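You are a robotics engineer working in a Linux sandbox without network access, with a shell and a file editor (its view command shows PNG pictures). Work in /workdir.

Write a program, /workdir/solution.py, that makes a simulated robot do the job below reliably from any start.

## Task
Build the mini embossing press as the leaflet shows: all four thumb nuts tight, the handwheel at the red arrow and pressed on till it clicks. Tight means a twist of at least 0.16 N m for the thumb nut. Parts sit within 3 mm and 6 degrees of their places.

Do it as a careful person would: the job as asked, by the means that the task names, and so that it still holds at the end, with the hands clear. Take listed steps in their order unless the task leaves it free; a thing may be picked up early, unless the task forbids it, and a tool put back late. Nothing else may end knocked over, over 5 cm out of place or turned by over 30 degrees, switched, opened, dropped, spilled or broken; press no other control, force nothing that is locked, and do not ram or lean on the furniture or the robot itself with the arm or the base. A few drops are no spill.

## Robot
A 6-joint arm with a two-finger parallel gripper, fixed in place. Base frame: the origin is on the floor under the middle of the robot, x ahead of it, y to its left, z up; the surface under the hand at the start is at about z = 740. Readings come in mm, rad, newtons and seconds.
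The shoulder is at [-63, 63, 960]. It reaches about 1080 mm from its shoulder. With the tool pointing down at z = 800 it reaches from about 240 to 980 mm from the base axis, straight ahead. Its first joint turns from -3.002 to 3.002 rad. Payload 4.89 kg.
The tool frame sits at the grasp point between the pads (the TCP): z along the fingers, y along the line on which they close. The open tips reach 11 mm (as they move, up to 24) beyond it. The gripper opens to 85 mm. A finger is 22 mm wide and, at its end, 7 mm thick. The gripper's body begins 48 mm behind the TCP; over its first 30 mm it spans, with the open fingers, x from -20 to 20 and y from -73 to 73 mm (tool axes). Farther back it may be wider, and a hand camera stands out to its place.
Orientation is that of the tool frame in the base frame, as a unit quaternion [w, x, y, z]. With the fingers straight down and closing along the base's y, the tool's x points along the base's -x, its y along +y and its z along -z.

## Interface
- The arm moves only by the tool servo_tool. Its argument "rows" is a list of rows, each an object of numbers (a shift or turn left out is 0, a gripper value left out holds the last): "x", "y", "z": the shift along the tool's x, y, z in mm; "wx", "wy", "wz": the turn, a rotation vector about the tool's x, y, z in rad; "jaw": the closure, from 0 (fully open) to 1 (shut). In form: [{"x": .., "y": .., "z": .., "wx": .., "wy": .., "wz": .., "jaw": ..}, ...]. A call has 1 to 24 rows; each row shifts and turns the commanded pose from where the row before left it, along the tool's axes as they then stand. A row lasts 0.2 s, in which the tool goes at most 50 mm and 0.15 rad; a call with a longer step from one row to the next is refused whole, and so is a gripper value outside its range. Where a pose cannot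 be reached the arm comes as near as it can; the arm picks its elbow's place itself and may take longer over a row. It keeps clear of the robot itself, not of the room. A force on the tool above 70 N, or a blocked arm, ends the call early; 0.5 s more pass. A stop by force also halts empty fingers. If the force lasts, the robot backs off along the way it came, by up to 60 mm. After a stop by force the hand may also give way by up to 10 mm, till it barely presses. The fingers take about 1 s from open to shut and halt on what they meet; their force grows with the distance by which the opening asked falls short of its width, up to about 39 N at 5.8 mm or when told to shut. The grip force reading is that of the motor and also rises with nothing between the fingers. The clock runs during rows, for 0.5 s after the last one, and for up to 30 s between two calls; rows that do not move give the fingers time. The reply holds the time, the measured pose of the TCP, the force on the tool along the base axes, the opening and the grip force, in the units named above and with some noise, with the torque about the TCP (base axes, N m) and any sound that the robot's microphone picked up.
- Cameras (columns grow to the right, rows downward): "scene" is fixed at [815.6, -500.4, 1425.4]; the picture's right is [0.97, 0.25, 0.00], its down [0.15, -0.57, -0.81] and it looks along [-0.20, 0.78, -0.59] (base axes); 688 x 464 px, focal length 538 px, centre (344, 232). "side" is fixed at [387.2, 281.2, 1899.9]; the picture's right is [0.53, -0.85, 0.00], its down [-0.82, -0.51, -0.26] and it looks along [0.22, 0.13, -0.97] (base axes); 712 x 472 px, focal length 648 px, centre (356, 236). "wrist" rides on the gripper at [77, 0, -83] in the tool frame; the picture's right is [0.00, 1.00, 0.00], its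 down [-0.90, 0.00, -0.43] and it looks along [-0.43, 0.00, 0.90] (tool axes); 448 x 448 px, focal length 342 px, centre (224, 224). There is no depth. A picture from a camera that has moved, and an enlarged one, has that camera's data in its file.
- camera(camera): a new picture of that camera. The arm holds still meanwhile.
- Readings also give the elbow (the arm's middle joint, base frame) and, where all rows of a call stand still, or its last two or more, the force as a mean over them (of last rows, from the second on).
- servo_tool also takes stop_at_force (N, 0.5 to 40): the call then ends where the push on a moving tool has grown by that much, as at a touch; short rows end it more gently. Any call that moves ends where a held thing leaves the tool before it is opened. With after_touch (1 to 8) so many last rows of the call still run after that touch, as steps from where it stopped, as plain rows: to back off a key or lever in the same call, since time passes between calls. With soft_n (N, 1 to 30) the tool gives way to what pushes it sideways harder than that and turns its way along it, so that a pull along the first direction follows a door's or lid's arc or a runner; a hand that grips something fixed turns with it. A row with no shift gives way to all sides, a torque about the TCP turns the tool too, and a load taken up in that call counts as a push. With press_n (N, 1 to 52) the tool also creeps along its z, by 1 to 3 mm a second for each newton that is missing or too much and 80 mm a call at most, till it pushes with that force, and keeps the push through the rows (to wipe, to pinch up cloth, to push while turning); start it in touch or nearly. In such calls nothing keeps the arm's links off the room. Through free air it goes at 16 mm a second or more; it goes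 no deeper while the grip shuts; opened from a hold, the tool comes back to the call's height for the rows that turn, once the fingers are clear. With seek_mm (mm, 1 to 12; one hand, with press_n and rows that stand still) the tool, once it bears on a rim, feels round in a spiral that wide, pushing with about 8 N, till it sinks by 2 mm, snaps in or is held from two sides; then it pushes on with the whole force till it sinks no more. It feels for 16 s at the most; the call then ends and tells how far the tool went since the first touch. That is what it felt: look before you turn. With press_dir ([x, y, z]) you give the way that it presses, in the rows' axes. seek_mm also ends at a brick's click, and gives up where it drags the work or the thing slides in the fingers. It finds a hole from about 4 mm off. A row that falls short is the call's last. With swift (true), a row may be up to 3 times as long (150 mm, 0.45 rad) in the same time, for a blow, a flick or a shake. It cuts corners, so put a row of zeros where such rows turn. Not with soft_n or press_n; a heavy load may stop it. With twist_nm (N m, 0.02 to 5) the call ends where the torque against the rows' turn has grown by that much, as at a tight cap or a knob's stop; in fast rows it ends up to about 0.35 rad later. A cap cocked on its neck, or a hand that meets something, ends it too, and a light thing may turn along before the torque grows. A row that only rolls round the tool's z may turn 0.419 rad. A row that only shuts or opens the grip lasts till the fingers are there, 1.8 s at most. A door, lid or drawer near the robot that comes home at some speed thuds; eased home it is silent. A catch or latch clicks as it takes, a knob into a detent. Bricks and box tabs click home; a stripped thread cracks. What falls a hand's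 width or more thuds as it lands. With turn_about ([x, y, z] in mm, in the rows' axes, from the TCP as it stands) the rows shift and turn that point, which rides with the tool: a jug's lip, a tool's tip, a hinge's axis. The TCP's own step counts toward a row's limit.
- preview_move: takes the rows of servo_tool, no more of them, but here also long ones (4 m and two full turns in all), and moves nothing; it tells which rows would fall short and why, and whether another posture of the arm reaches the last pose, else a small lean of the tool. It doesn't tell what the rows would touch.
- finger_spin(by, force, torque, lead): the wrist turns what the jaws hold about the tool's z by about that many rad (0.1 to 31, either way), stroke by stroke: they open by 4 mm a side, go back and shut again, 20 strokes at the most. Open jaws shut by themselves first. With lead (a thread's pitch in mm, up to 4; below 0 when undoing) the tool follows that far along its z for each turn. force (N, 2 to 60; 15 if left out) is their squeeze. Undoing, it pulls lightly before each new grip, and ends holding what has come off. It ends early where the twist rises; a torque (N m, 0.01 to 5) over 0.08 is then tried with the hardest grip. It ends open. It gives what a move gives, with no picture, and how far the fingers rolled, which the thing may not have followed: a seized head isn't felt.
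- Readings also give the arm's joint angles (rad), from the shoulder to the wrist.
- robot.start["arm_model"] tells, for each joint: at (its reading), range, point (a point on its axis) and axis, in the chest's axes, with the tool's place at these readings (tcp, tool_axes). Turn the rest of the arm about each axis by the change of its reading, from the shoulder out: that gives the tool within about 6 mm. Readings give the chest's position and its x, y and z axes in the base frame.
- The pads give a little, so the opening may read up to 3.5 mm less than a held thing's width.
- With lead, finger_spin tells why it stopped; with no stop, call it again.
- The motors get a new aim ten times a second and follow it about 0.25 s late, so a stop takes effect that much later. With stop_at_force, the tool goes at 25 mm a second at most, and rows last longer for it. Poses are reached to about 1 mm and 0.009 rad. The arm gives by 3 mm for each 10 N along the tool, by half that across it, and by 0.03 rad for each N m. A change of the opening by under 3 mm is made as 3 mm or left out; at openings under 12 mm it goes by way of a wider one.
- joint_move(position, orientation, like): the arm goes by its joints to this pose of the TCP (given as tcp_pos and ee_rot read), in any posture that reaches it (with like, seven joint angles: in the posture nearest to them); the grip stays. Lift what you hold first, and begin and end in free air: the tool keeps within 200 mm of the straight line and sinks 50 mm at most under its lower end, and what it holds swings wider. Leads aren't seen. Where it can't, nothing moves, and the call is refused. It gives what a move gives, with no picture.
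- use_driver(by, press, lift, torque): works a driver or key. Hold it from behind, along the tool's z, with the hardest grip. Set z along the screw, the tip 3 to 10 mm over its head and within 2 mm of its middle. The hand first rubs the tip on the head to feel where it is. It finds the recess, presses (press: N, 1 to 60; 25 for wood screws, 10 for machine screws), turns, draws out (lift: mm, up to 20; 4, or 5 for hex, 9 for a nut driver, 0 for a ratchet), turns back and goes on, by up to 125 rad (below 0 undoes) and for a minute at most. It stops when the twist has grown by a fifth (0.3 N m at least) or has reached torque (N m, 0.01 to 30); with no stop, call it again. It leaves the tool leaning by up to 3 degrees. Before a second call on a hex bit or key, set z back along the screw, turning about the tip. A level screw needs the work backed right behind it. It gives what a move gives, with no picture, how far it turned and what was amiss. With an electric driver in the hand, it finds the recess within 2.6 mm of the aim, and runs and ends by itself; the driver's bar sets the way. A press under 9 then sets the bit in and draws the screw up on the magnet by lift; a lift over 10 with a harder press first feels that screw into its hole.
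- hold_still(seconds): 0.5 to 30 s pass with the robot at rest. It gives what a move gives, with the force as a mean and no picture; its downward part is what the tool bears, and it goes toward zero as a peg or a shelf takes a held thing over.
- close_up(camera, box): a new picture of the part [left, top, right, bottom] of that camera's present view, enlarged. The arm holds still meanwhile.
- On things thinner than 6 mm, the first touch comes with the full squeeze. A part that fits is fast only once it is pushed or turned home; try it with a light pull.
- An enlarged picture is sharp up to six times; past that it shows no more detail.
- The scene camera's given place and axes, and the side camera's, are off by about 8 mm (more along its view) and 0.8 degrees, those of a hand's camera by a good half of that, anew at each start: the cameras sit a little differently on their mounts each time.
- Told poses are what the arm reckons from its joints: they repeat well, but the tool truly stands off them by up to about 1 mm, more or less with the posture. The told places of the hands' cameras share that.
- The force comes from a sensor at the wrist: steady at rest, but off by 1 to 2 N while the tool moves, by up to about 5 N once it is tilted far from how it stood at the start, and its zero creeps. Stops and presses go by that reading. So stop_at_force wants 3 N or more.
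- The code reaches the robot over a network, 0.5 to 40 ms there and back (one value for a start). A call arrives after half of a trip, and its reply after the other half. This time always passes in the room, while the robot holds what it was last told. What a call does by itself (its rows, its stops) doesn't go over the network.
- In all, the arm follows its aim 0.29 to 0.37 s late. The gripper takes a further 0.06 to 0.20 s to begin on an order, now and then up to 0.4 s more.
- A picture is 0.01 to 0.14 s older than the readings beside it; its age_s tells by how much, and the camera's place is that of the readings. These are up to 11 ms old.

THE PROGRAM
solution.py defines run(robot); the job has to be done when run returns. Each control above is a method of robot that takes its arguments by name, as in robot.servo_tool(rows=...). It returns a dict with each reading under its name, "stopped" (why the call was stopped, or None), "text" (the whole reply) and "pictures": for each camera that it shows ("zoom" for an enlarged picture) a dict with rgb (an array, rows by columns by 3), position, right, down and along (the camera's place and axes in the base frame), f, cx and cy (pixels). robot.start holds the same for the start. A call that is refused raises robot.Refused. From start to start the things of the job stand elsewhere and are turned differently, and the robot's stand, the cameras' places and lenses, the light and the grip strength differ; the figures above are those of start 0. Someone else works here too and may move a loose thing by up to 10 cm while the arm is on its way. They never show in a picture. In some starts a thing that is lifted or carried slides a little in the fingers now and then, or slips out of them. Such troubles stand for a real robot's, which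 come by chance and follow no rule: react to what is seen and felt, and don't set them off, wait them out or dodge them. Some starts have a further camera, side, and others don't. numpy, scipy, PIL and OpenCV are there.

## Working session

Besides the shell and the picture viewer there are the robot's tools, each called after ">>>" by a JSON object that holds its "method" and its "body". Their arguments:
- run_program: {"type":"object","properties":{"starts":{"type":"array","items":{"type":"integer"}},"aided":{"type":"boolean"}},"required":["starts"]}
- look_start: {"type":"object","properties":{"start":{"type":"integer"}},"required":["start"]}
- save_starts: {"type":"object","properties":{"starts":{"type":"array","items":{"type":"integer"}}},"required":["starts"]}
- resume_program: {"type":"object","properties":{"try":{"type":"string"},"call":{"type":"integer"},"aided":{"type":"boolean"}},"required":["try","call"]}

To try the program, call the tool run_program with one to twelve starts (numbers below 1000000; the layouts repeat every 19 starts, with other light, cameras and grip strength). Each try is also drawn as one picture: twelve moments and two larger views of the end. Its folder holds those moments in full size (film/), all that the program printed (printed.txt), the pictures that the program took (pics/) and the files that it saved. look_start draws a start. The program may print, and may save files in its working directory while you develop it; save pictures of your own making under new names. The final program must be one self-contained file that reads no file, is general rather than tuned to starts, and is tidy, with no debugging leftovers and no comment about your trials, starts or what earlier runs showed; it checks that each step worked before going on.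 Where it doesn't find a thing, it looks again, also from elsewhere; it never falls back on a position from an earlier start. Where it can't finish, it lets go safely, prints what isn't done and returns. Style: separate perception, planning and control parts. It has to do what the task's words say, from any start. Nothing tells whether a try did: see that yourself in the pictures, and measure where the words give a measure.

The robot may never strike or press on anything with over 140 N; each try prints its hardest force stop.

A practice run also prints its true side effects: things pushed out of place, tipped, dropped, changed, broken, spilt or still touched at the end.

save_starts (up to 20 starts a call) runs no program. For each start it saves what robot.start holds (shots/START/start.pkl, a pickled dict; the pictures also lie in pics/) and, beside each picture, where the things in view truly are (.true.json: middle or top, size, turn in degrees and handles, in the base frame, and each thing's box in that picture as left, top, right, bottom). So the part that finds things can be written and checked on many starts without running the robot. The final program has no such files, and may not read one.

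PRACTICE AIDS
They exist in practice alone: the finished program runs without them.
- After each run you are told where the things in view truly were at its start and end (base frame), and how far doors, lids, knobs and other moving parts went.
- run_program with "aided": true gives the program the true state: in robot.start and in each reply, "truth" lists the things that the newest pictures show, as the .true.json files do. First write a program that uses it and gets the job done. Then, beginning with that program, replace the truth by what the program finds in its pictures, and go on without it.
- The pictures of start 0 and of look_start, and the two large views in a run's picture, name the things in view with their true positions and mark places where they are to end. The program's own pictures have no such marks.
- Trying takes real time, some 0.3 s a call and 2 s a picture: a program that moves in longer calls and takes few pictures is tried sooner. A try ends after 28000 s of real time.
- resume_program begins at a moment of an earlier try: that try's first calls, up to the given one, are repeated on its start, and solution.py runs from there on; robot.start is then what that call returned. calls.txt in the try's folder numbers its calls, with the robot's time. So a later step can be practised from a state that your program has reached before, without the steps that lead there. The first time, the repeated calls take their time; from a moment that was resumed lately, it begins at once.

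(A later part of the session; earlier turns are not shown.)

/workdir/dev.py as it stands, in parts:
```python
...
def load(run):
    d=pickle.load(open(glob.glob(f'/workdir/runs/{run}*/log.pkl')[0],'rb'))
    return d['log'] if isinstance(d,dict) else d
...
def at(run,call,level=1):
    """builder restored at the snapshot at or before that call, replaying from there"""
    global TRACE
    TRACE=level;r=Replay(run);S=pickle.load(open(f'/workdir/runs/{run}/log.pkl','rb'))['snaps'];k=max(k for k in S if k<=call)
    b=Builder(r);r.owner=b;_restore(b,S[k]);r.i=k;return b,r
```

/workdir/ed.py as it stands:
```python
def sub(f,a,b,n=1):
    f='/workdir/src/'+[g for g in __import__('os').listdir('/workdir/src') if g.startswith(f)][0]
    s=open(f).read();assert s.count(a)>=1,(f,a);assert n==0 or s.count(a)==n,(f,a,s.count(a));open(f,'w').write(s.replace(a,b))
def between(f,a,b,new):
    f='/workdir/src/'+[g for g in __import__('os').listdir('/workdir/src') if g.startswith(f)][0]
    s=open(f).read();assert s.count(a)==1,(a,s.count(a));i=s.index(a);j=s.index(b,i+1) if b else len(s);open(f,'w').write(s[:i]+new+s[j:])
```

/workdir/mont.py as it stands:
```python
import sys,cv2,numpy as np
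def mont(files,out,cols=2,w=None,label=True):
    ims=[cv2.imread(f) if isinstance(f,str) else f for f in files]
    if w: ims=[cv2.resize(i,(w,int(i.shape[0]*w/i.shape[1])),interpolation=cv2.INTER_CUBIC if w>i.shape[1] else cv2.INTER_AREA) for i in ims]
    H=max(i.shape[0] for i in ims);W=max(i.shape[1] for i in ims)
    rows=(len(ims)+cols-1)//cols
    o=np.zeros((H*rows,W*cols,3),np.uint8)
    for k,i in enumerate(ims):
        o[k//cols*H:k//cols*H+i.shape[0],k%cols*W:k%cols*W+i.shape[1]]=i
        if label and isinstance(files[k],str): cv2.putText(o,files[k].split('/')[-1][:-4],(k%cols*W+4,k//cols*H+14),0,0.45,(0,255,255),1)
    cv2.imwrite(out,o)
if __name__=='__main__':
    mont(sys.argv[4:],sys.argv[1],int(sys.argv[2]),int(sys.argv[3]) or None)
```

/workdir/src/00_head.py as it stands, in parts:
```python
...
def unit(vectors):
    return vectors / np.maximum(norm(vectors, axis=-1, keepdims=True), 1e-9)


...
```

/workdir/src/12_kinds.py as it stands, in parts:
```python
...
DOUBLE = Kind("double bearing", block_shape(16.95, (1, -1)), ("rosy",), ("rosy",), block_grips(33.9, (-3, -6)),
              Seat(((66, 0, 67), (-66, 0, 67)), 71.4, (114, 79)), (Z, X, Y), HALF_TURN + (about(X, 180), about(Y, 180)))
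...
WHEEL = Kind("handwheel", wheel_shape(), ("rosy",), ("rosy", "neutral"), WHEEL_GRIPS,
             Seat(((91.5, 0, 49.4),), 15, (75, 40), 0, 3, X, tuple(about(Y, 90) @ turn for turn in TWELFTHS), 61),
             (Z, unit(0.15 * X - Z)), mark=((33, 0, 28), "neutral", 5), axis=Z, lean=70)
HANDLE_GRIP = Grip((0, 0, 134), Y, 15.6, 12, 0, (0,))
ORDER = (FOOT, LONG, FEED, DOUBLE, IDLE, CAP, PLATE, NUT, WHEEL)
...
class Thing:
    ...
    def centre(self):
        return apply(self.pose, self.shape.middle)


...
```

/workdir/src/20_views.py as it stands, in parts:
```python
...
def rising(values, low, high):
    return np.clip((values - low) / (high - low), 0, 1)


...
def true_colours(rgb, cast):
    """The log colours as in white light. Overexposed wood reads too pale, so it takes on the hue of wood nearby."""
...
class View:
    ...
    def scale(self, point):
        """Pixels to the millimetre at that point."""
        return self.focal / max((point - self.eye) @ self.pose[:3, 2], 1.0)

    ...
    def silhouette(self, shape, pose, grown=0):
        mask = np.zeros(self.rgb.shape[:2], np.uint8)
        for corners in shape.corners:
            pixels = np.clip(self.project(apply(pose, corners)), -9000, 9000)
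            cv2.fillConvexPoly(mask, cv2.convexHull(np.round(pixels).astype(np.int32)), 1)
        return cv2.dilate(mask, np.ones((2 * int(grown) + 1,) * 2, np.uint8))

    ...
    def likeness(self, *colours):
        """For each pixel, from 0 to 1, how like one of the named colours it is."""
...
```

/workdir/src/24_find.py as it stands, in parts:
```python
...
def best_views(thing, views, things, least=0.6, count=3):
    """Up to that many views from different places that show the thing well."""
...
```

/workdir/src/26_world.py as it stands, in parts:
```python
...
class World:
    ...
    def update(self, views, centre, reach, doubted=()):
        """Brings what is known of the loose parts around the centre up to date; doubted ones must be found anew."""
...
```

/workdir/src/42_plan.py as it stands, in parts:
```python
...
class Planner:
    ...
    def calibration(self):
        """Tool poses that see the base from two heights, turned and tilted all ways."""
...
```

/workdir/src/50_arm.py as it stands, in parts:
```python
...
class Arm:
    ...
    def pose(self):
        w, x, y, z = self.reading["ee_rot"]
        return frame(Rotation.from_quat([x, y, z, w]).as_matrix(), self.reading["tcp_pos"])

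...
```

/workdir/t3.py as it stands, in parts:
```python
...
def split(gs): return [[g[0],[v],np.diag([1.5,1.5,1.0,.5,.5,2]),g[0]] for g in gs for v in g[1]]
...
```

View /workdir/runs/047_start190/film.png

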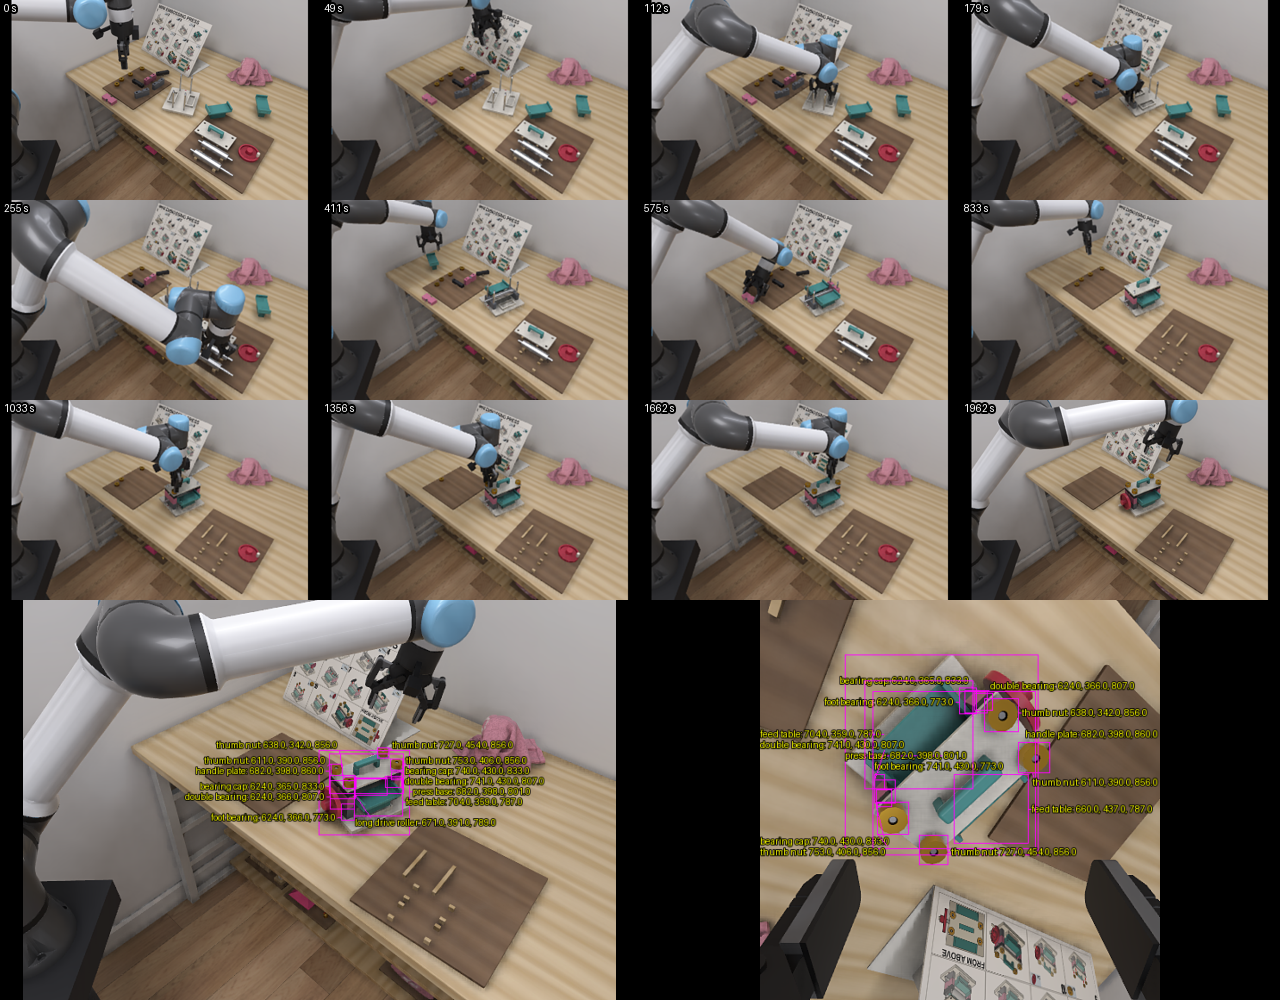

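```bash
cd /workdir; grep BUILT runs/047_start190/trace.txt; cat src/24_find.py; cat dev.py
```

```text
[46] BUILT [680.9 397.2 739.5] -150.8 [('handwheel', array([982., 581., 756.]), array([ 0.35,  0.09, -0.93])), ('handwheel', array([1033.,  622.,  751.]), array([ 0.1 ,  0.08, -0.99])), ('handwheel', array([563., 327., 751.]), array([ 0.13,  0.02, -0.99])), ('double bearing', array([1027.,  540.,  758.]), array([ 0.96,  0.27, -0.07]))]
class Grid:
    """Square cells over a level rectangle."""

    CELL = 2.0

    def __init__(self, low, high):
        self.low = np.asarray(low[:2], float)
        self.size = tuple(int(n) for n in (np.asarray(high[:2]) - self.low) / self.CELL + 1)

    def places(self):
        return (np.dstack(np.mgrid[:self.size[1], :self.size[0]][::-1]) * self.CELL + self.low).astype(np.float32)

    def cells(self, points):
        return (np.asarray(points)[..., :2] - self.low) / self.CELL

    def read(self, image, points):
        cells = np.clip(self.cells(points) + 0.5, 0, np.subtract(self.size, 1)).astype(int)
        return image[cells[..., 1], cells[..., 0]]

    def filled(self, points):
        """The mask of the convex hull of these points."""
        hull = cv2.convexHull(np.round(self.cells(points)).astype(np.int32))
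        return cv2.fillConvexPoly(np.zeros(self.size[::-1], np.uint8), hull, 1) > 0

    def flatten(self, view, image, height):
        """The picture as it would look from straight above if all in it lay at that height."""
        lens = np.array([[view.focal, 0, view.centre[0]], [0, view.focal, view.centre[1]], [0, 0, 1]])
        plane = np.array([[self.CELL, 0, self.low[0]], [0, self.CELL, self.low[1]], [0, 0, height], [0, 0, 1]])
        return cv2.warpPerspective(image, lens @ inv(view.pose)[:3] @ plane, self.size,
                                   flags=cv2.INTER_LINEAR | cv2.WARP_INVERSE_MAP)

    def cover(self, views, masks, colours, height):
        """The share of the views in which each cell has these colours, and the number that see it."""
        total = sum(self.flatten(v, np.dstack([v.likeness(*colours) * m, m]), height) for v, m in zip(views, masks))
        return total[..., 0] / np.maximum(total[..., 1], 0.5), total[..., 1]


def opened(mask, size):
    """The mask without whatever is narrower than this many cells."""
    disc = cv2.getStructuringElement(cv2.MORPH_ELLIPSE, (size, size))
    return cv2.morphologyEx(mask.astype(np.uint8), cv2.MORPH_OPEN, disc) > 0


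def depth_in(mask):
    """How far each cell lies inside the mask."""
    return cv2.distanceTransform(mask.astype(np.uint8), cv2.DIST_L2, 5) * Grid.CELL


def blobs(mask, least):
    """The connected parts of the mask that have at least this area, largest first."""
    _, labels, stats, _ = cv2.connectedComponentsWithStats(mask.astype(np.uint8), connectivity=4)
    areas = stats[1:, cv2.CC_STAT_AREA] * Grid.CELL ** 2
    return [labels == k + 1 for k in np.argsort(-areas) if areas[k] >= least]


def unhidden(view, things):
    """1 where neither the hand nor one of the things shows."""
    mask = view.clear
    for thing in things:
        mask = mask * (1 - view.silhouette(thing.shape, thing.pose, 1 + 2.5 * min(view.scale(thing.centre), 4)))
    return mask


def bodies_before(thing, views, things):
    """The bodies of those other things that may hide this one in a view."""
    def in_line(other):
        for view in views:
            here, there = thing.centre - view.eye, other.centre - view.eye
            if norm(unit(here) - unit(there)) < thing.shape.radius / norm(here) + other.shape.radius / norm(there):
                return True
        return False

    others = (other for other in things if other is not thing and in_line(other))
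    return [body for other in others for body in other.shape.solid.moved(other.pose)]


def share_seen(thing, view, blockers):
    """How much of the thing's surface that faces the camera is in the picture and unhidden."""
    points = apply(thing.pose, thing.shape.skin[::1 + len(thing.shape.skin) // 150])
    seen = view.inside(view.project(points))
    blockers = view.hand_bodies() + list(blockers)
    if blockers and seen.any():
        seen &= ~Solid(blockers).hides(points + 3 * unit(view.eye - points), view.eye)
    return seen.mean()


def best_views(thing, views, things, least=0.6, count=3):
    """Up to that many views from different places that show the thing well."""
    rated = []
    for view in views:
        if view.inside(view.project(thing.centre)):
            share = share_seen(thing, view, bodies_before(thing, [view], things))
            rated.append((share ** 3 * np.sqrt(view.scale(thing.centre)) * (share >= least), view))
    chosen = []
    for worth, view in sorted(rated, key=lambda pair: -pair[0]):
        if worth > 0 and len(chosen) < count and all(norm(view.eye - other.eye) > 30 for other in chosen):
            chosen.append(view)
    return chosen


def colouring(thing, views, colours):
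    """The area of the thing's silhouettes that has these colours, and the area that has not."""
    areas = np.zeros(2)
    for view in views:
        shown = view.likeness(*colours)[view.silhouette(thing.shape, thing.pose) * view.clear > 0]
        areas += np.array([shown.sum(), len(shown) - shown.sum()]) / view.scale(thing.centre) ** 2
    return areas


def turned_to_mark(thing, views):
    """The pose turned about its own axis so that the kind's coloured mark lies where it is seen, above the ground."""
    point, colour, step = thing.kind.mark
    poses = [thing.pose @ frame(about(Z, angle)) for angle in range(0, 360, step)]
    bottoms = [(thing.shape.hull @ pose[2, :3]).min() for pose in poses]
    poses = [pose for pose, bottom in zip(poses, bottoms) if bottom > max(bottoms) - 3]
    points, shown = np.array([apply(pose, point) for pose in poses]), 0
    for view in views:
        blurred = cv2.GaussianBlur(view.likeness(colour) * view.clear, (0, 0), 2 * min(view.scale(thing.centre), 5))
        shown = shown + sample(blurred, view.project(points)[None], cv2.BORDER_CONSTANT)[0]
    return poses[np.argmax(shown)]


def lies_level(thing):
    return thing.kind is BASE or thing.kind.axis is X and abs(thing.pose[2, 0]) < 0.02


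def doubt_of(thing, shift, turn):
    """The doubt about a thing at rest. The base stands level at a known height, and so does a level roller."""
    turn = min(turn, 25 * turn / thing.shape.radius)
    return (shift, shift, 0.3, 0.05, 0.05, turn) if lies_level(thing) else (shift, shift, shift, turn, turn, turn)


def locate(thing, views, things, doubt, axes=AXES, reliefs=None):
    """Fits a thing whose pose is known up to the doubt: mm along, and degrees about, these axes."""
    shape, kind, blockers = thing.shape, thing.kind, bodies_before(thing, views, things)
    reliefs, colours = {} if reliefs is None else reliefs, None if kind.shiny else kind.colours
    for view in views:
        if (view, colours) not in reliefs:
            reliefs[view, colours] = Relief(view, thing.centre, shape.radius + 10 + 3 * max(doubt[:3]), colours)
    root = np.kron(np.eye(2), axes) * doubt
    pose = search(shape, thing.pose, [reliefs[view, colours] for view in views], root, blockers)
    if kind.mark and shape is kind.shape and doubt[5] > 3:
        pose = turned_to_mark(Thing(kind, pose, shape), views)
    prior = thing.pose if kind.axis is None else spun_towards(thing.pose, kind.axis, pose)
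    return refine(shape, pose, views, root, prior if norm(turn_of(prior @ inv(pose))) < 90 else pose, blockers, colours)


def relocate(thing, views, things, doubts, axes=AXES):
    """Fits with ever wider doubts till the fit is good; a wider one counts only if it is clearly better."""
    best = None
    for doubt in doubts:
        if best is None or best.support < 0.62:
            fit = locate(thing, views, things, doubt, axes)
            trace("    relocate", round(fit.length), np.round(step_between(thing.pose, fit.pose), 1), round(fit.support, 2), level=1 if best else 9)
            best = fit if best is None or fit.support > best.support + 0.1 and fit.length > 0.6 * best.length else best
    return best


def which_roller(thing, views):
    """The roller with these journals, told by where a shaft shows beyond them; None if there are no journals."""
    def shaft(pose, first, last):
        side = unit(np.cross(Z, pose[:3, 0]))
        lines = np.array([[apply(pose, x * X) + y * side for x in np.linspace(first, last, 9)] for y in (0, -12, 12)])
        shown = [sample(view.likeness(*GREY) * view.clear, view.project(lines), cv2.BORDER_CONSTANT).mean(1)
                 for view in views]
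        return max(middle - np.mean(flanks) for middle, *flanks in shown)

    ends = [thing.pose @ frame(turn) for turn in HALF_TURN]
    trace("  shaft", [round(float(shaft(pose, *span)), 2) for pose in ends for span in ((62, 72), (84, 100))], level=2)
    if min(shaft(pose, 62, 72) for pose in ends) < 0.25:
        return None
    pose = max(ends, key=lambda pose: shaft(pose, 84, 100))
    return Thing(LONG, pose) if shaft(pose, 84, 100) > 0.4 else thing


def upright(up):
    """The turn that makes this direction in a thing point up."""
    return about(X, 180) if up[2] < -0.999 else Rotation.align_vectors([Z], [up])[0].as_matrix()


@functools.lru_cache(maxsize=None)
def stencils(kind):
    """For each way to rest and each half circle of headings: turns, and filters that answer to the footprint."""
    half, result = int(kind.shape.radius / Grid.CELL) + 7, []
    grid = Grid(np.full(2, -half * Grid.CELL), np.full(2, half * Grid.CELL))
    for rest in map(upright, kind.ups):
        alikes = HALF_TURN if kind.mark else kind.alike
        same = any(np.allclose(rest @ alike, about(Z, 180) @ rest, atol=0.01) for alike in alikes)
        for first in (0,) if same else (0, 180):
            result.append([])
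            for heading in np.arange(first, first + 180, min(15, 300 / kind.shape.radius)):
                turn = about(Z, heading) @ rest
                bodies = ((corners - kind.shape.middle) @ turn.T for corners in kind.shape.corners)
                inside = np.any([grid.filled(corners) for corners in bodies], axis=0)
                ring = abs(depth_in(~inside) - 7) < 4
                result[-1].append((turn, (inside / inside.sum() - ring / ring.sum()).astype(np.float32)))
    return result


def guesses(kinds, grid, cover, blob, ground):
    """Parts of these kinds, resting at that height, that would give the blob, each after its rating; best first."""
    rows, columns = np.nonzero(blob)
    top, left = max(rows.min() - 40, 0), max(columns.min() - 40, 0)
    window = np.s_[top:rows.max() + 41, left:columns.max() + 41]
    cover, near, result = cover[window], depth_in(~blob[window]) < 12, []
    for kind in kinds:
        for family in stencils(kind):
            answers = [(cv2.filter2D(cover, -1, stencil, borderType=cv2.BORDER_CONSTANT) * near, turn)
                       for turn, stencil in family]
            answer, turn = max(answers, key=lambda pair: pair[0].max())
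            row, column = np.unravel_index(answer.argmax(), answer.shape)
            height = ground - ((kind.shape.hull - kind.shape.middle) @ turn[2]).min()
            middle = np.r_[grid.places[top + row, left + column], height]
            result.append((answer.max(), Thing(kind, frame(turn, middle - turn @ kind.shape.middle))))
    result.sort(key=lambda pair: -pair[0])
    return [(answer, thing) for answer, thing in result if answer > max(0.3, 0.65 * result[0][0])]


def roller_rivals(guess, ground):
    """A roller mirrors its surroundings, which blurs its height; so it is tried level on either ground, and aslant."""
    low, high = (shifted(guess.pose, (height - np.mean(ground)) * Z) for height in ground)
    poses = low, high, high @ frame(about(Y, 8)), high @ frame(about(Y, -8))
    rollers = (IDLE, AXES), (LONG, HALF_TURN[0]), (LONG, HALF_TURN[1])
    return [Thing(kind, pose @ frame(turn)) for pose in poses for kind, turn in rollers]


def trials(guess, views):
    """The doubts with which to fit a guess: as lying flat, and as leaning on something. None if its colour is amiss."""
    right, wrong = colouring(guess, views, guess.kind.colours)
    shift, turn = max(5, guess.shape.radius / 11), min(15, 450 / guess.shape.radius)
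    if right < 0.7 * wrong:
        return []
    if lies_level(guess):
        return [(shift, shift, 5 if guess.kind is BASE else 0.3, 0.05, 0.05, turn)]
    return [(shift, shift, 5, tilt, tilt, turn) for tilt in (1.0, 0.8 * turn)]


def worth_of(thing, fit, views, ground):
    """How well edges and colours bear out a fit, with the ground in that range of heights; 0 where they do not."""
    kind = thing.kind
    right, wrong = colouring(thing, views, kind.colours)
    lowest = apply(fit.pose, thing.shape.hull)[:, 2].min()
    afloat = abs(lowest - np.clip(lowest, ground[0], ground[1] + kind.stand))
    least, leeway = (0.42, 20) if kind is BASE else (0.4 if kind.shiny else 0.52, 10)
    trace("  guess", kind.name, np.round(thing.centre), np.round(fit.pose[2, :3], 2), round(fit.support, 2), round(fit.length), round(right), round(wrong), round(afloat), level=2)
    if fit.support < least or right < 1.2 * wrong or afloat > leeway:
        return 0.0
    if kind.tint and colouring(thing, views, kind.tint)[0] < 0.2 * right:
        return 0.0
    edges = fit.length * (fit.support - 0.38)
    return (edges + (right - 2 * wrong) / 25) / (1 + (afloat / 8) ** 2)


def recognise(candidates, views, things, ground, least_seen=0.75):
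    """The worth of the rival guess that the views bear out best, and that guess as fitted; or 0 and None."""
    views, reliefs, best, most = best_views(candidates[0], views, things, least_seen), {}, None, 0
    for guess in candidates if views else []:
        for doubt in trials(guess, views):
            fit = locate(guess, views, things, doubt, reliefs=reliefs)
            thing = Thing(guess.kind, fit.pose, guess.shape)
            worth = worth_of(thing, fit, views, ground)
            if worth > most:
                best, most = thing, worth
    return most, best


def marks_of(kinds, cover):
    """The blobs of the cover that are large enough for a part of these kinds."""
    least = 0.3 * min((family[0][1] > 0).sum() for kind in kinds for family in stencils(kind)) * Grid.CELL ** 2
    return blobs(opened(cover > 0.5, 4), least)


def shown_height(kinds):
    """How far above its ground such a part is widest in pictures from above."""
    middles = [kind.shape.middle[2] - kind.shape.hull[:, 2].min() for kind in kinds]
    return 16 if BASE in kinds else 1.2 * np.mean(middles)


def find(kinds, views, things, grid, area, ground, hints=(), like=None):
    """Yields the parts of these similar kinds that rest in that range of heights and are not among the things.

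    Hints are parts as they were seen before; they compete with the new guesses.
    """
    kinds, area, things = [kind for kind in kinds if kind is not LONG], area.copy(), list(things)
    floor = np.mean(ground) + kinds[0].stand
    for _ in range(12):
        masks = [unhidden(view, things) for view in views]
        cover = grid.cover(views, masks, kinds[0].hue, floor + shown_height(kinds))[0]
        for blob in marks_of(kinds, cover * area):
            candidates = [Thing(guess.kind, guess.pose, like and like.shape)
                          for _, guess in guesses(kinds, grid, cover, blob, floor)]
            if candidates and IDLE in kinds:
                candidates = roller_rivals(candidates[0], ground)
            candidates += [hint for hint in hints if candidates and norm(hint.centre - candidates[0].centre) < 30]
            thing = recognise(candidates, views, things, ground)[1] if candidates else None
            if thing and IDLE in kinds:
                thing = which_roller(Thing(IDLE, thing.pose), best_views(candidates[0], views, things, 0.75))
            if thing and grid.read(area, thing.centre):
                things.append(thing)
                yield thing
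                break
            area &= ~blob
        else:
            return


def leanings(thing):
    """The thing as it is, and leaning to each side."""
    angle = min(28, 1200 / thing.shape.radius)
    axes = thing.pose[:3, :3].T[np.argsort(abs(thing.pose[2, :3]))[:2]]
    turns = [AXES] + [about(axis, side * angle) for axis in axes for side in (1, -1)]
    if thing.kind.axis is X:
        turns = [about(unit(np.cross(Z, thing.pose[:3, 0])), slope) for slope in (2, -2, 9, -9, 18, -18)]
    return [Thing(thing.kind, frame(turn, thing.centre - turn @ thing.centre) @ thing.pose) for turn in turns]


def find_astray(kind, views, pieces, grid, area, level, hints):
    """Parts of the kind that may lie at any height and aslant, on or between the pieces; likeliest first."""
    colours, rated, found = kind.tint or kind.hue, [], []
    alike = [piece for piece in pieces if np.subtract(*colouring(piece, views, colours)) > 0]
    masks = [unhidden(view, alike) for view in views]
    for floor in level + np.arange(0, 130, 12):
        cover, count = grid.cover(views, masks, colours, floor + shown_height([kind]))
        cover *= np.minimum(count / min(len(views), 2), 1)
        for blob in marks_of([kind], cover * area)[:3]:
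            rated += guesses([kind], grid, cover, blob, floor)
    for guess in list(hints) + [guess for _, guess in sorted(rated, key=lambda pair: -pair[0])[:10]]:
        found.append(recognise(leanings(guess), views, pieces, (level, level + 150), 0.45))
    return [thing for _, thing in sorted(found, key=lambda pair: -pair[0]) if thing]
import glob,pickle,time,sys,os
os.environ.setdefault('OMP_NUM_THREADS','1');os.environ.setdefault('OPENBLAS_NUM_THREADS','1')
for _f in sorted(glob.glob('/workdir/src/[0-9]*.py')): exec(compile(open(_f).read(),_f,'exec'))
from mont import mont
np.set_printoptions(precision=2,suppress=True,linewidth=170)
def load(run):
    d=pickle.load(open(glob.glob(f'/workdir/runs/{run}*/log.pkl')[0],'rb'))
    return d['log'] if isinstance(d,dict) else d
def draw(view,lines,up=2,res=None,text=None):
    im=cv2.resize(np.clip(view.rgb,0,255).astype(np.uint8)[...,::-1],None,fx=up,fy=up,interpolation=cv2.INTER_CUBIC)
    for k,l in enumerate(lines):
        for i,p in enumerate(l.pixels):
            col=(0,255,0) if l.rim[i] else (255,200,0)
            if res is not None and not (abs(res[k][0][i])<1 and res[k][1][i]>0.3): col=(0,0,255)
            cv2.circle(im,tuple(int(v) for v in np.round(((p+.5)*up-.5)*16)),12,col,-1,cv2.LINE_AA,4)
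    if text: cv2.putText(im,text,(4,14),0,0.5,(0,255,255),1)
    return im
def site_image(site,things=(),box=(50,-350,1400,1050)):
    h=site.heights-site.level
    im=np.dstack([np.clip(60+h*.7,0,255),np.where(h>4,110,170)*site.even+40,np.where(site.area,160,40)]).astype(np.uint8)
    im[site.indoors<5]=(0,0,0)
    for t in things:
        for c in t.shape.corners:
            cv2.polylines(im,[cv2.convexHull(np.round(site.grid.cells(apply(t.pose,c))).astype(np.int32))],True,(255,255,255),1)
    a,b=site.grid.cells(box[:2]).astype(int),site.grid.cells(box[2:]).astype(int)
    return np.ascontiguousarray(im[a[1]:b[1],a[0]:b[0]][::-1])
class End(BaseException): pass
class Replay:
    """Feeds back the replies of a recorded try."""
    Refused=RuntimeError
    def __init__(self,run,upto=None):
        d=pickle.load(open(glob.glob(f'/workdir/runs/{run}/log.pkl')[0],'rb'));self.start,self.log=d['start'],d['log'];self.i=0;self.upto=upto or len(self.log)
    def reply(self,i):
        r=dict(self.log[i][2]);r['pictures']={k:dict(p,rgb=cv2.imdecode(p['rgb'],1)) for k,p in r['pictures'].items()};return r
    def __getattr__(self,name):
        def call(**kw):
            while self.i<self.upto and self.log[self.i][0]!=name and name in('camera','close_up'): 
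                if self.log[self.i][0] in('camera','close_up'): raise End('diverged at %d'%self.i)
                self.owner.arm.reading=self.log[self.i][2];self.i+=1
            if self.i>=self.upto: raise End('end')
            if self.log[self.i][0]!=name:
                return next(r for n,_,r in self.log[:self.i][::-1] if 'tcp_pos' in r)
            self.i+=1;return self.reply(self.i-1)
        return call
    def views(self,cal,idx=None):
        mount=inv(Arm(self).pose)@camera_pose(self.start['pictures']['wrist']);w=self.start['width'];out={}
        for i,(n,k,r) in enumerate(self.log):
            w=r.get('width',w)
            if r['pictures'] and n in('camera','close_up') and (idx is None or i in idx):
                p=list(self.reply(i)['pictures'].values())[0];out[i]=View(p,cal,camera_pose(p)@inv(mount),w)
        return out
def replay(run,upto=None,level=1):
    global TRACE
    TRACE=level;r=Replay(run,upto);b=Builder(r);r.owner=b
    try: build(b)
    except (End,Setback) as e: print('replay over:',e,r.i)
    return b,r
def bgr(v): return np.clip(v.rgb,0,255).astype(np.uint8)[...,::-1].copy()
def over(v,thing,up=2,blockers=(),text=None,crop=None):
    l=outline(thing.shape,thing.pose,v,blockers);sc=np.median(norm(l.gains,axis=1)) if len(l.points) else 1
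    res=find_edges(l,max(1.5,.7*sc),v.likeness(*thing.kind.colours)) if len(l.points) else None
    if res is not None: res=(res[0]/(1.5*np.hypot(.45,.2*sc)),res[1])
    im=draw(v,[l],up,[res] if res is not None else None)
    if crop:
        c=(v.project(thing.centre)*up).astype(int);h=int(crop*v.scale(thing.centre)*up);c=np.clip(c,0,im.shape[0]);im=np.pad(im,((h,h),(h,h),(0,0)))[c[1]:c[1]+2*h,c[0]:c[0]+2*h].copy()
    if text: cv2.putText(im,text,(4,20),0,0.7,(0,255,255),2)
    return im
_t=open('/workdir/tail_dev.py').read()
_KINDS={k.name:k for k in ORDER+(BASE,)}
exec(_t[_t.index('def _snap('):_t.index('def advance(')])
def at(run,call,level=1):
    """builder restored at the snapshot at or before that call, replaying from there"""
    global TRACE
    TRACE=level;r=Replay(run);S=pickle.load(open(f'/workdir/runs/{run}/log.pkl','rb'))['snaps'];k=max(k for k in S if k<=call)
    b=Builder(r);r.owner=b;_restore(b,S[k]);r.i=k;return b,r
```

```bash
cd /workdir; grep -n -A48 'def colour_cast' src/20_views.py | head -120
```

```text
38:def colour_cast(pictures):
39-    """How far the camera's rendering of the pale wooden table is off its colour in white light."""
40-    red, yellow, light = np.concatenate([np.reshape(log_colours(p["rgb"]), (3, -1)) for p in pictures], axis=1)
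41-    wood = (abs(red - 0.15) < 0.2) & (yellow < 0.55) & (light > 4)
42-    wood &= abs(yellow - np.percentile(yellow[wood], 88) + 0.03) < 0.075
43-    sound = wood & ~burnt_out(red, yellow, light)[0]
44-    sound &= light >= np.percentile(light[sound], 55 + 36 * rising(1 - sound.sum() / wood.sum(), 0.05, 0.35))
45-    return np.array([np.median(red[sound]) - 0.15, np.median(yellow[sound]) - 0.25])
46-
47-
48-def true_colours(rgb, cast):
49-    """The log colours as in white light. Overexposed wood reads too pale, so it takes on the hue of wood nearby."""
50-    red, yellow, light = log_colours(rgb)
51-    no_red, no_green, no_blue = burnt_out(red, yellow, light)
52-    red, yellow = red - np.float32(cast[0]), yellow - np.float32(cast[1])
53-    glare = no_red & no_green & ~no_blue
54-    lost = np.maximum(cv2.dilate(np.minimum(yellow, 0.25) * glare, np.ones((41, 41), np.uint8)) - yellow, 0) * glare
55-    yellow, light = yellow + lost, light + lost
56-    return np.where(no_red, np.maximum(red, np.minimum(0.6 * yellow, 0.15)), red), yellow, light
57-
58-
59-@dataclass
60-class Calibration:
61-    """What is known about one camera beyond its told data."""
62-    error: np.ndarray = field(default_factory=frame)
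63-    cast: tuple = (0.0, 0.0)
64-
65-
66-class View:
67-    """A picture with its camera, and the hand and its load that stand in front of it."""
68-
69-    def __init__(self, picture, calibration, tool=None, width=FULL_OPENING, load=None):
70-        self.rgb = np.asarray(picture["rgb"], np.float32)
71-        self.told, self.calibration = camera_pose(picture), calibration
72-        self.focal, self.centre = picture["f"], np.array([picture["cx"], picture["cy"]]) - 0.5
73-        self.size = np.array(self.rgb.shape[1::-1])
74-        self.tool, self.known = tool, {}
75-        self.hand = hand_shape(round(width, 1), whole=False)
76-        if load:
77-            self.hand = self.hand.carrying(load.shape, load.pose)
78-
79-    @property
80-    def pose(self):
81-        return self.told @ self.calibration.error
82-
83-    @property
84-    def eye(self):
85-        return self.pose[:3, 3]
86-
```

```bash
cd /workdir; sed -n '1,37p;86,135p' src/20_views.py
```

```text
# ======================================================================================
# Perception
# ======================================================================================

def camera_pose(picture):
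    axes = Rotation.from_matrix(np.column_stack([picture[name] for name in ("right", "down", "along")]))
    return frame(axes.as_matrix(), picture["position"])


def sample(image, pixels, border=cv2.BORDER_REPLICATE):
    return cv2.remap(image, pixels.astype(np.float32), None, cv2.INTER_LINEAR, borderMode=border)


def rising(values, low, high):
    return np.clip((values - low) / (high - low), 0, 1)


def packed(shares):
    """Shares, cut off at 1, in a byte each."""
    return (255 * np.minimum(shares, 1) + 0.5).astype(np.uint8)


def unpacked(shares):
    return shares * np.float32(1 / 255)


def log_colours(rgb):
    """Redness, yellowness and brightness as logarithms, so that exposure only shifts the last."""
    red, green, blue = np.moveaxis(np.log(cv2.GaussianBlur(np.asarray(rgb, np.float32), (0, 0), 0.7) + 4), -1, 0)
    return red - green, green - blue, green


def burnt_out(red, yellow, light):
    """Where the red, the green and the blue channel are overexposed."""
    return [channel > np.log(252) for channel in (light + red, light, light - yellow)]



    def project(self, points):
        pose = self.pose
        local = (points - pose[:3, 3]) @ pose[:3, :3]
        return local[..., :2] / np.maximum(local[..., 2:], 1.0) * self.focal + self.centre

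    def scale(self, point):
        """Pixels to the millimetre at that point."""
        return self.focal / max((point - self.eye) @ self.pose[:3, 2], 1.0)

    def inside(self, pixels, border=4):
        return ((pixels > border) & (pixels < self.size - 1 - border)).all(-1)

    def silhouette(self, shape, pose, grown=0):
        mask = np.zeros(self.rgb.shape[:2], np.uint8)
        for corners in shape.corners:
            pixels = np.clip(self.project(apply(pose, corners)), -9000, 9000)
            cv2.fillConvexPoly(mask, cv2.convexHull(np.round(pixels).astype(np.int32)), 1)
        return cv2.dilate(mask, np.ones((2 * int(grown) + 1,) * 2, np.uint8))

    def clear(self):
        """1 where the hand does not block the view."""
        if self.tool is None:
            return np.ones(self.rgb.shape[:2], np.float32)
        return 1 - self.silhouette(self.hand, self.tool, 4).astype(np.float32)

    def hand_bodies(self):
        return [] if self.tool is None else self.hand.solid.moved(self.tool, 0.8)

    def likeness(self, *colours):
        """For each pixel, from 0 to 1, how like one of the named colours it is."""
        if colours not in self.known:
            red, yellow, light = true_colours(self.rgb, self.calibration.cast)
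            rosy = rising(red - yellow, 0.15, 0.35)
            brass = rising(yellow - red, 0.2, 0.3) * rising(yellow, 0.2, 0.3)
            plain = rising(red, -0.2, -0.1) * (1 - rosy) * (1 - brass)
            warm = plain * rising(yellow, 0.12, 0.19)
            brown = rising(red - 0.4 * yellow, 0.08, 0.11)
            ground = (light + 0.65 * brown)[warm > 0.9]
            light = light - (np.median(ground) if len(ground) > 200 else np.percentile(light, 70))
            black = rising(light + 0.55 * brown, -0.7, -0.9)
            brown = rising(brown + rising(light, -0.2, -0.6), 0.9, 1.5)
            neutral = plain * np.minimum(rising(yellow, 0.2, 0.12), rising(red + yellow, 0.37, 0.27))
            table = dict(wood=warm * (1 - brown), mat=warm * brown, neutral=neutral, rosy=rosy,
                         cream=neutral * rising(light, -0.45, -0.25), dark=neutral * rising(light, -0.15, -0.35),
                         teal=rising(red, -0.08, -0.2), brass=brass, black=black)
            self.known[colours] = packed(sum(table[name] for name in colours))
        return unpacked(self.known[colours])
```

```bash
cd /workdir; cat > t90.py <<'E'
from dev import *
import json
# redness of the wheel, the pink bearings and the rag over many tries
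rows=[]
for d in sorted(glob.glob('runs/03[2-9]_*')+glob.glob('runs/047_*')):
    if not os.path.exists(d+'/log.pkl'): continue
    run=d.split('/')[1]
    try:
        S=pickle.load(open(d+'/log.pkl','rb'))['snaps'];k=min(S)
        b,r=at(run,k,0)
    except Exception as e: print(run,e);continue
    views=list(r.views(b.eyes.calibration,range(0,min(k,30))).values())
    out={'w':[],'d':[],'rag':[]}
    for v in views:
        red,yel,light=true_colours(v.rgb,v.calibration.cast);rosy=(v.likeness('rosy')>0.9)&(v.clear>0)
        for t in b.world.loose:
            if t.kind in(WHEEL,DOUBLE):
                m=v.silhouette(t.shape,t.pose)>0
                if (m&rosy).sum()>100: out['w' if t.kind is WHEEL else 'd'].append(np.percentile(red[m&rosy],[10,50,90]))
                rosy&=~(v.silhouette(t.shape,t.pose,6)>0)
        n,lab,st,_=cv2.connectedComponentsWithStats(rosy.astype(np.uint8))
        for j in range(1,n):
            if st[j,4]>2500: out['rag'].append(np.percentile(red[lab==j],[10,50,90]))
    f=lambda a,g:(np.round(g(np.array(a),axis=0),2) if len(a) else '-')
    print(run,'wheel min',f(out['w'],np.min),'double max',f(out['d'],np.max),'rag max',f(out['rag'],np.max))
E
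python t90.py 2>&1 | awk 'NR%3==0 || /047/' | head -40
```

```text
033_start136 wheel min [0.74 0.86 1.08] double max [0.48 0.57 0.62] rag max [0.39 0.41 0.47]
036_start138 wheel min [0.91 1.02 1.24] double max [0.5  0.55 0.62] rag max [0.41 0.44 0.48]
036_start142 wheel min [0.93 1.07 1.31] double max [0.49 0.59 0.63] rag max [0.4  0.45 0.54]
036_start148 wheel min [0.87 0.97 1.24] double max [0.47 0.54 0.66] rag max [0.37 0.4  0.46]
037_start143 wheel min [0.74 0.94 1.15] double max [0.46 0.55 0.62] rag max [0.41 0.44 0.51]
037_start146 wheel min [0.81 1.04 1.28] double max [0.47 0.53 0.6 ] rag max [0.38 0.41 0.46]
037_start152 wheel min [0.73 1.05 1.21] double max [0.48 0.55 0.6 ] rag max [0.39 0.42 0.46]
037_start155 wheel min [0.76 0.88 1.07] double max [0.49 0.57 0.61] rag max [0.4  0.43 0.48]
039_start157 wheel min [0.85 0.97 1.15] double max [0.49 0.54 0.62] rag max [0.4  0.43 0.47]
039_start160 wheel min [0.76 1.14 1.24] double max [0.52 0.58 0.63] rag max [0.38 0.41 0.46]
039_start163 wheel min [0.67 0.87 1.24] double max [0.47 0.61 0.64] rag max [0.38 0.4  0.45]
039_start166 wheel min [0.74 0.87 1.12] double max [0.49 0.57 0.61] rag max [0.4  0.43 0.47]
047_start190 wheel min [0.38 0.42 0.47] double max [0.42 0.44 0.47] rag max [0.38 0.49 0.54]
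```

```bash
cd /workdir; cat > t91.py <<'E'
from dev import *
b,r=at('047_start190',46,0)
t=[t for t in b.world.loose if t.kind is WHEEL and t.centre[0]<700][0]
for i,v in r.views(b.eyes.calibration,range(0,57)).items():
    red,yel,light=true_colours(v.rgb,v.calibration.cast);rosy=(v.likeness('rosy')>0.9)&(v.clear>0)
    m=(v.silhouette(t.shape,t.pose)>0)&rosy
    if m.sum()>300: print(i,m.sum(),np.percentile(red[m],[5,20,50,90]))
# the lowest redness of the wheel over all tries
low=[]
for d in sorted(glob.glob('runs/0[1-4]*')):
    if not os.path.exists(d+'/log.pkl') or '047' in d: continue
    run=d.split('/')[1]
    try:
        S=pickle.load(open(d+'/log.pkl','rb'))['snaps'];k=min(S)
        if k>80: continue
        b,r=at(run,k,0)
    except Exception as e: continue
    w=[t for t in b.world.loose if t.kind is WHEEL]
    if not w: continue
    vals=[]
    for v in r.views(b.eyes.calibration,range(0,min(k,30))).values():
        red,yel,light=true_colours(v.rgb,v.calibration.cast);rosy=(v.likeness('rosy')>0.9)&(v.clear>0)
        m=(v.silhouette(w[0].shape,w[0].pose)>0)&rosy
        if m.sum()>300: vals.append(np.percentile(red[m],[5,20,50,80]))
    if vals: low.append((np.min(vals,axis=0),run))
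print(len(low))
for v,run in sorted(low,key=lambda p:p[0][1])[:8]: print(run,v)
E
timeout 550 python t91.py
```

```text
3 3665 [0.88 1.04 1.07 1.12]
5 3328 [0.83 0.95 1.   1.06]
7 3467 [0.69 0.71 0.74 0.83]
9 1769 [0.74 0.78 0.82 0.87]
23 4568 [0.81 0.89 0.98 1.06]
25 6762 [0.91 1.03 1.06 1.1 ]
27 10943 [0.71 0.73 0.76 0.84]
29 2219 [0.73 0.88 0.93 1.02]
31 5021 [0.84 0.9  0.98 1.07]
33 7207 [0.92 1.   1.03 1.07]
35 7698 [0.82 1.   1.04 1.09]
37 7294 [0.8  0.85 0.93 1.02]
39 1358 [0.69 0.99 1.05 1.09]
41 9121 [0.84 0.89 0.96 1.04]
43 5221 [0.82 1.01 1.05 1.09]
45 4020 [0.84 0.96 1.01 1.07]
47 11978 [0.79 0.89 1.02 1.09]
49 11501 [0.75 0.79 0.87 0.99]
53 22095 [0.91 1.   1.05 1.14]
55 40622 [0.77 0.87 1.   1.17]
108
027_start101 [0.5  0.59 0.86 1.09]
026_start25 [0.54 0.65 0.95 1.08]
036_start140 [0.59 0.65 0.82 1.06]
033_start130 [0.6  0.67 0.91 1.03]
039_start164 [0.62 0.67 0.76 0.96]
029_start117 [0.62 0.67 0.78 0.89]
030_start127 [0.62 0.71 1.01 1.11]
037_start154 [0.64 0.71 0.93 1.15]
```

```bash
cd /workdir; python - <<'E'
from ed import *
sub('20','''                         teal=rising(red, -0.08, -0.2), brass=brass, black=black)''','''                         teal=rising(red, -0.08, -0.2), red=rosy * rising(red, 0.52, 0.66), brass=brass, black=black)''')
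sub('12','''(Z, unit(0.15 * X - Z)), mark=((33, 0, 28), "neutral", 5), axis=Z, lean=70)''','''(Z, unit(0.15 * X - Z)), mark=((33, 0, 28), "neutral", 5), axis=Z, tint=("red",), lean=70)''')
E
cat > t92.py <<'E'
from dev import *
import collections
c=collections.Counter();n=0
for d in sorted(glob.glob('runs/03[2-9]_*')):
    if not os.path.exists(d+'/log.pkl'): continue
    S=pickle.load(open(d+'/log.pkl','rb'))['snaps'];n+=1
    seen=set()
    for k,s in S.items():
        for kind in ORDER:
            cnt=sum(nm==kind.name for nm,_ in s['loose']+s['fitted'])
            if cnt>len(kind.seat.places) and kind.name not in seen:
                seen.add(kind.name);c[kind.name]+=1
                print(d,k,kind.name,[np.round(p[:3,3]) for nm,p in s['loose'] if nm==kind.name])
print(n,c)
E
python t92.py | cut -c1-200 | tail -20
cat > t93.py <<'E'
from dev import *
b,r=at('047_start190',46,2)
b.world.loose=[]
views=list(r.views(b.eyes.calibration,range(0,22)).values())
b.world.update(views,*b.world.site.extent)
print([(t.kind.name,np.round(t.centre),np.round(t.pose[2,:3],2)) for t in b.world.loose])
E
python t93.py | cut -c1-200 | tail -40
```

```text
runs/036_start138 48 double bearing [array([880., 714., 742.]), array([418., 733., 749.]), array([265., 503., 764.])]
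runs/036_start142 40 double bearing [array([959., 736., 791.]), array([556., 864., 757.]), array([431., 603., 765.])]
runs/037_start150 46 double bearing [array([983., 603., 751.]), array([937., 565., 785.]), array([577., 570., 762.]), array([407., 479., 764.])]
runs/037_start151 46 double bearing [array([553., 658., 747.]), array([942., 708., 747.]), array([327., 502., 764.])]
runs/037_start154 46 double bearing [array([1018.,  569.,  746.]), array([527., 488., 763.]), array([367., 356., 763.])]
runs/039_start157 48 double bearing [array([879., 711., 744.]), array([419., 733., 747.]), array([264., 503., 763.])]
runs/039_start160 360 double bearing [array([953., 652., 759.])]
runs/039_start163 46 double bearing [array([999., 591., 781.]), array([548., 735., 759.]), array([424., 528., 763.])]
runs/039_start164 52 double bearing [array([878., 711., 745.]), array([515., 664., 755.]), array([216., 514., 764.])]
38 Counter({'double bearing': 9})
  guess foot bearing [ 589. 1091.  744.] [ 0.98  0.14 -0.14] 0.46 250 2161 51 11
  guess foot bearing [ 587. 1090.  740.] [1.   0.   0.01] 0.45 331 2423 30 8
  guess foot bearing [ 589. 1092.  744.] [ 0.98 -0.13  0.17] 0.48 253 2119 24 12
  guess foot bearing [ 555. 1068.  765.] [0.05 0.   1.  ] 0.31 355 1126 697 0
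  guess foot bearing [ 559. 1064.  761.] [ 0.21 -0.01  0.98] 0.39 288 1566 77 0
  guess foot bearing [ 555. 1068.  765.] [ 0.06  0.   -1.  ] 0.35 326 1124 740 0
  guess foot bearing [ 559. 1064.  762.] [ 0.22 -0.01 -0.98] 0.43 248 1581 89 0
  guess bearing cap [ 553. 1069.  761.] [ 1.   -0.   -0.02] 0.51 288 891 595 4
  guess bearing cap [ 554. 1068.  760.] [ 0.98 -0.01 -0.2 ] 0.55 298 935 502 1
  guess bearing cap [ 553. 1068.  761.] [1.   0.01 0.02] 0.5 306 890 594 4
  guess bearing cap [ 553. 1067.  758.] [ 0.98 -0.08  0.2 ] 0.56 301 852 460 0
  guess bearing cap [ 552. 1066.  762.] [ 0.02 -0.    1.  ] 0.42 292 884 590 5
  guess bearing cap [ 553. 1059.  750.] [ 0.23 -0.13  0.97] 0.45 241 1448 74 5
  guess bearing cap [ 549. 1065.  755.] [ 0.02 -0.01 -1.  ] 0.38 321 861 608 0
  guess bearing cap [ 553. 1057.  750.] [ 0.06  0.14 -0.99] 0.35 342 1507 48 4
  guess foot bearing [ 571. 1097.  784.] [ 0.  1. -0.] 0.3 353 1161 800 0
  guess foot bearing [ 577. 1091.  781.] [ 0.22  0.98 -0.01] 0.57 352 1679 40 0
  guess foot bearing [ 571. 1096.  785.] [-0.  1.  0.] 0.29 384 1177 798 0
  guess foot bearing [ 578. 1092.  781.] [-0.22  0.98 -0.01] 0.43 304 1684 41 0
  guess foot bearing [510. 898. 758.] [ 1.  0. -0.] 0.46 395 3010 148 1
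  guess foot bearing [509. 902. 755.] [ 0.99 -0.05 -0.16] 0.55 388 2960 186 0
  guess foot bearing [509. 903. 754.] [1.   0.01 0.01] 0.48 383 2945 211 0
  guess foot bearing [509. 902. 755.] [0.99 0.05 0.16] 0.6 380 2969 195 0
  guess foot bearing [486. 920. 785.] [0.01 1.   0.01] 0.29 335 1313 645 0
  guess foot bearing [483. 921. 786.] [0.1  0.98 0.15] 0.3 315 928 783 0
  guess foot bearing [487. 919. 785.] [-0.01  1.   -0.01] 0.28 363 1313 705 0
  guess foot bearing [484. 915. 783.] [ 0.    0.96 -0.29] 0.3 327 1201 565 0
  guess bearing cap [501. 894. 755.] [ 0.01 -0.    1.  ] 0.46 345 1714 244 0
  guess bearing cap [502. 892. 760.] [ 0.18 -0.09  0.98] 0.57 340 1894 64 0
  guess bearing cap [503. 892. 759.] [ 1.  0. -0.] 0.5 345 1966 101 3
  guess bearing cap [502. 893. 758.] [ 0.98 -0.09 -0.17] 0.62 334 1881 75 0
  guess bearing cap [503. 892. 759.] [1. 0. 0.] 0.48 355 1963 101 3
  guess bearing cap [508. 889. 756.] [0.99 0.01 0.16] 0.58 347 1952 77 0
  guess bearing cap [502. 896. 756.] [ 0.    0.01 -1.  ] 0.5 366 1970 105 0
  guess bearing cap [502. 891. 760.] [ 0.18  0.06 -0.98] 0.57 364 1914 65 0
  guess foot bearing [505. 893. 765.] [-0.01  0.01  1.  ] 0.49 396 2721 175 0
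  guess foot bearing [503. 888. 763.] [ 0.37 -0.06  0.93] 0.56 386 2056 79 0
  guess foot bearing [505. 893. 764.] [-0.01 -0.   -1.  ] 0.46 379 2730 176 0
  guess foot bearing [502. 888. 764.] [ 0.37  0.03 -0.93] 0.57 363 2079 133 0
[('handwheel', array([563., 327., 751.]), array([ 0.13,  0.02, -0.99]))]
```

```bash
cd /workdir; cat > t94.py <<'E'
from dev import *
T,F=[],[]
for d in sorted(glob.glob('runs/0[2-4]*')):
    if not os.path.exists(d+'/log.pkl') or '047' in d: continue
    run=d.split('/')[1]
    try:
        S=pickle.load(open(d+'/log.pkl','rb'))['snaps'];k=min(S)
        if k>80: continue
        b,r=at(run,k,0)
    except Exception as e: continue
    views=list(r.views(b.eyes.calibration,range(0,min(k,24))).values())
    for t in b.world.loose:
        if t.kind is not DOUBLE: continue
        vs=best_views(t,views,b.world.things,0.75)
        if not vs: continue
        reds,yels,ring=[],[],[]
        for v in vs:
            red,yel,light=true_colours(v.rgb,v.calibration.cast);rosy=(v.likeness('rosy')>0.9)&(v.clear>0)
            s=v.silhouette(t.shape,t.pose)>0;m=s&rosy;reds+=list(red[m]);yels+=list(yel[m])
            sc=v.scale(t.centre);rg=(v.silhouette(t.shape,t.pose,12*sc)>0)&~(v.silhouette(t.shape,t.pose,3*sc)>0)&(v.clear>0)
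            ring.append(v.likeness('rosy')[rg].mean())
        (F if t.centre[0]>780 else T).append((np.percentile(reds,50),np.percentile(reds,80),np.median(yels),min(ring),np.mean(ring)))
T,F=np.array(T),np.array(F);print(len(T),len(F))
print('true',np.percentile(T,[0,2,50,98,100],axis=0));print('false',np.percentile(F,[0,10,50,90,100],axis=0))
E
timeout 570 python t94.py
```

```text
217 14
true [[ 0.4   0.5  -0.17  0.    0.  ]
 [ 0.44  0.51 -0.16  0.    0.  ]
 [ 0.51  0.57 -0.12  0.    0.  ]
 [ 0.54  0.62 -0.06  0.    0.02]
 [ 0.55  0.65 -0.06  0.01  0.04]]
false [[ 0.39  0.42 -0.06  0.36  0.36]
 [ 0.4   0.43 -0.06  0.39  0.39]
 [ 0.42  0.43 -0.04  0.53  0.53]
 [ 0.43  0.44 -0.03  0.56  0.56]
 [ 0.43  0.46 -0.03  0.64  0.64]]
```

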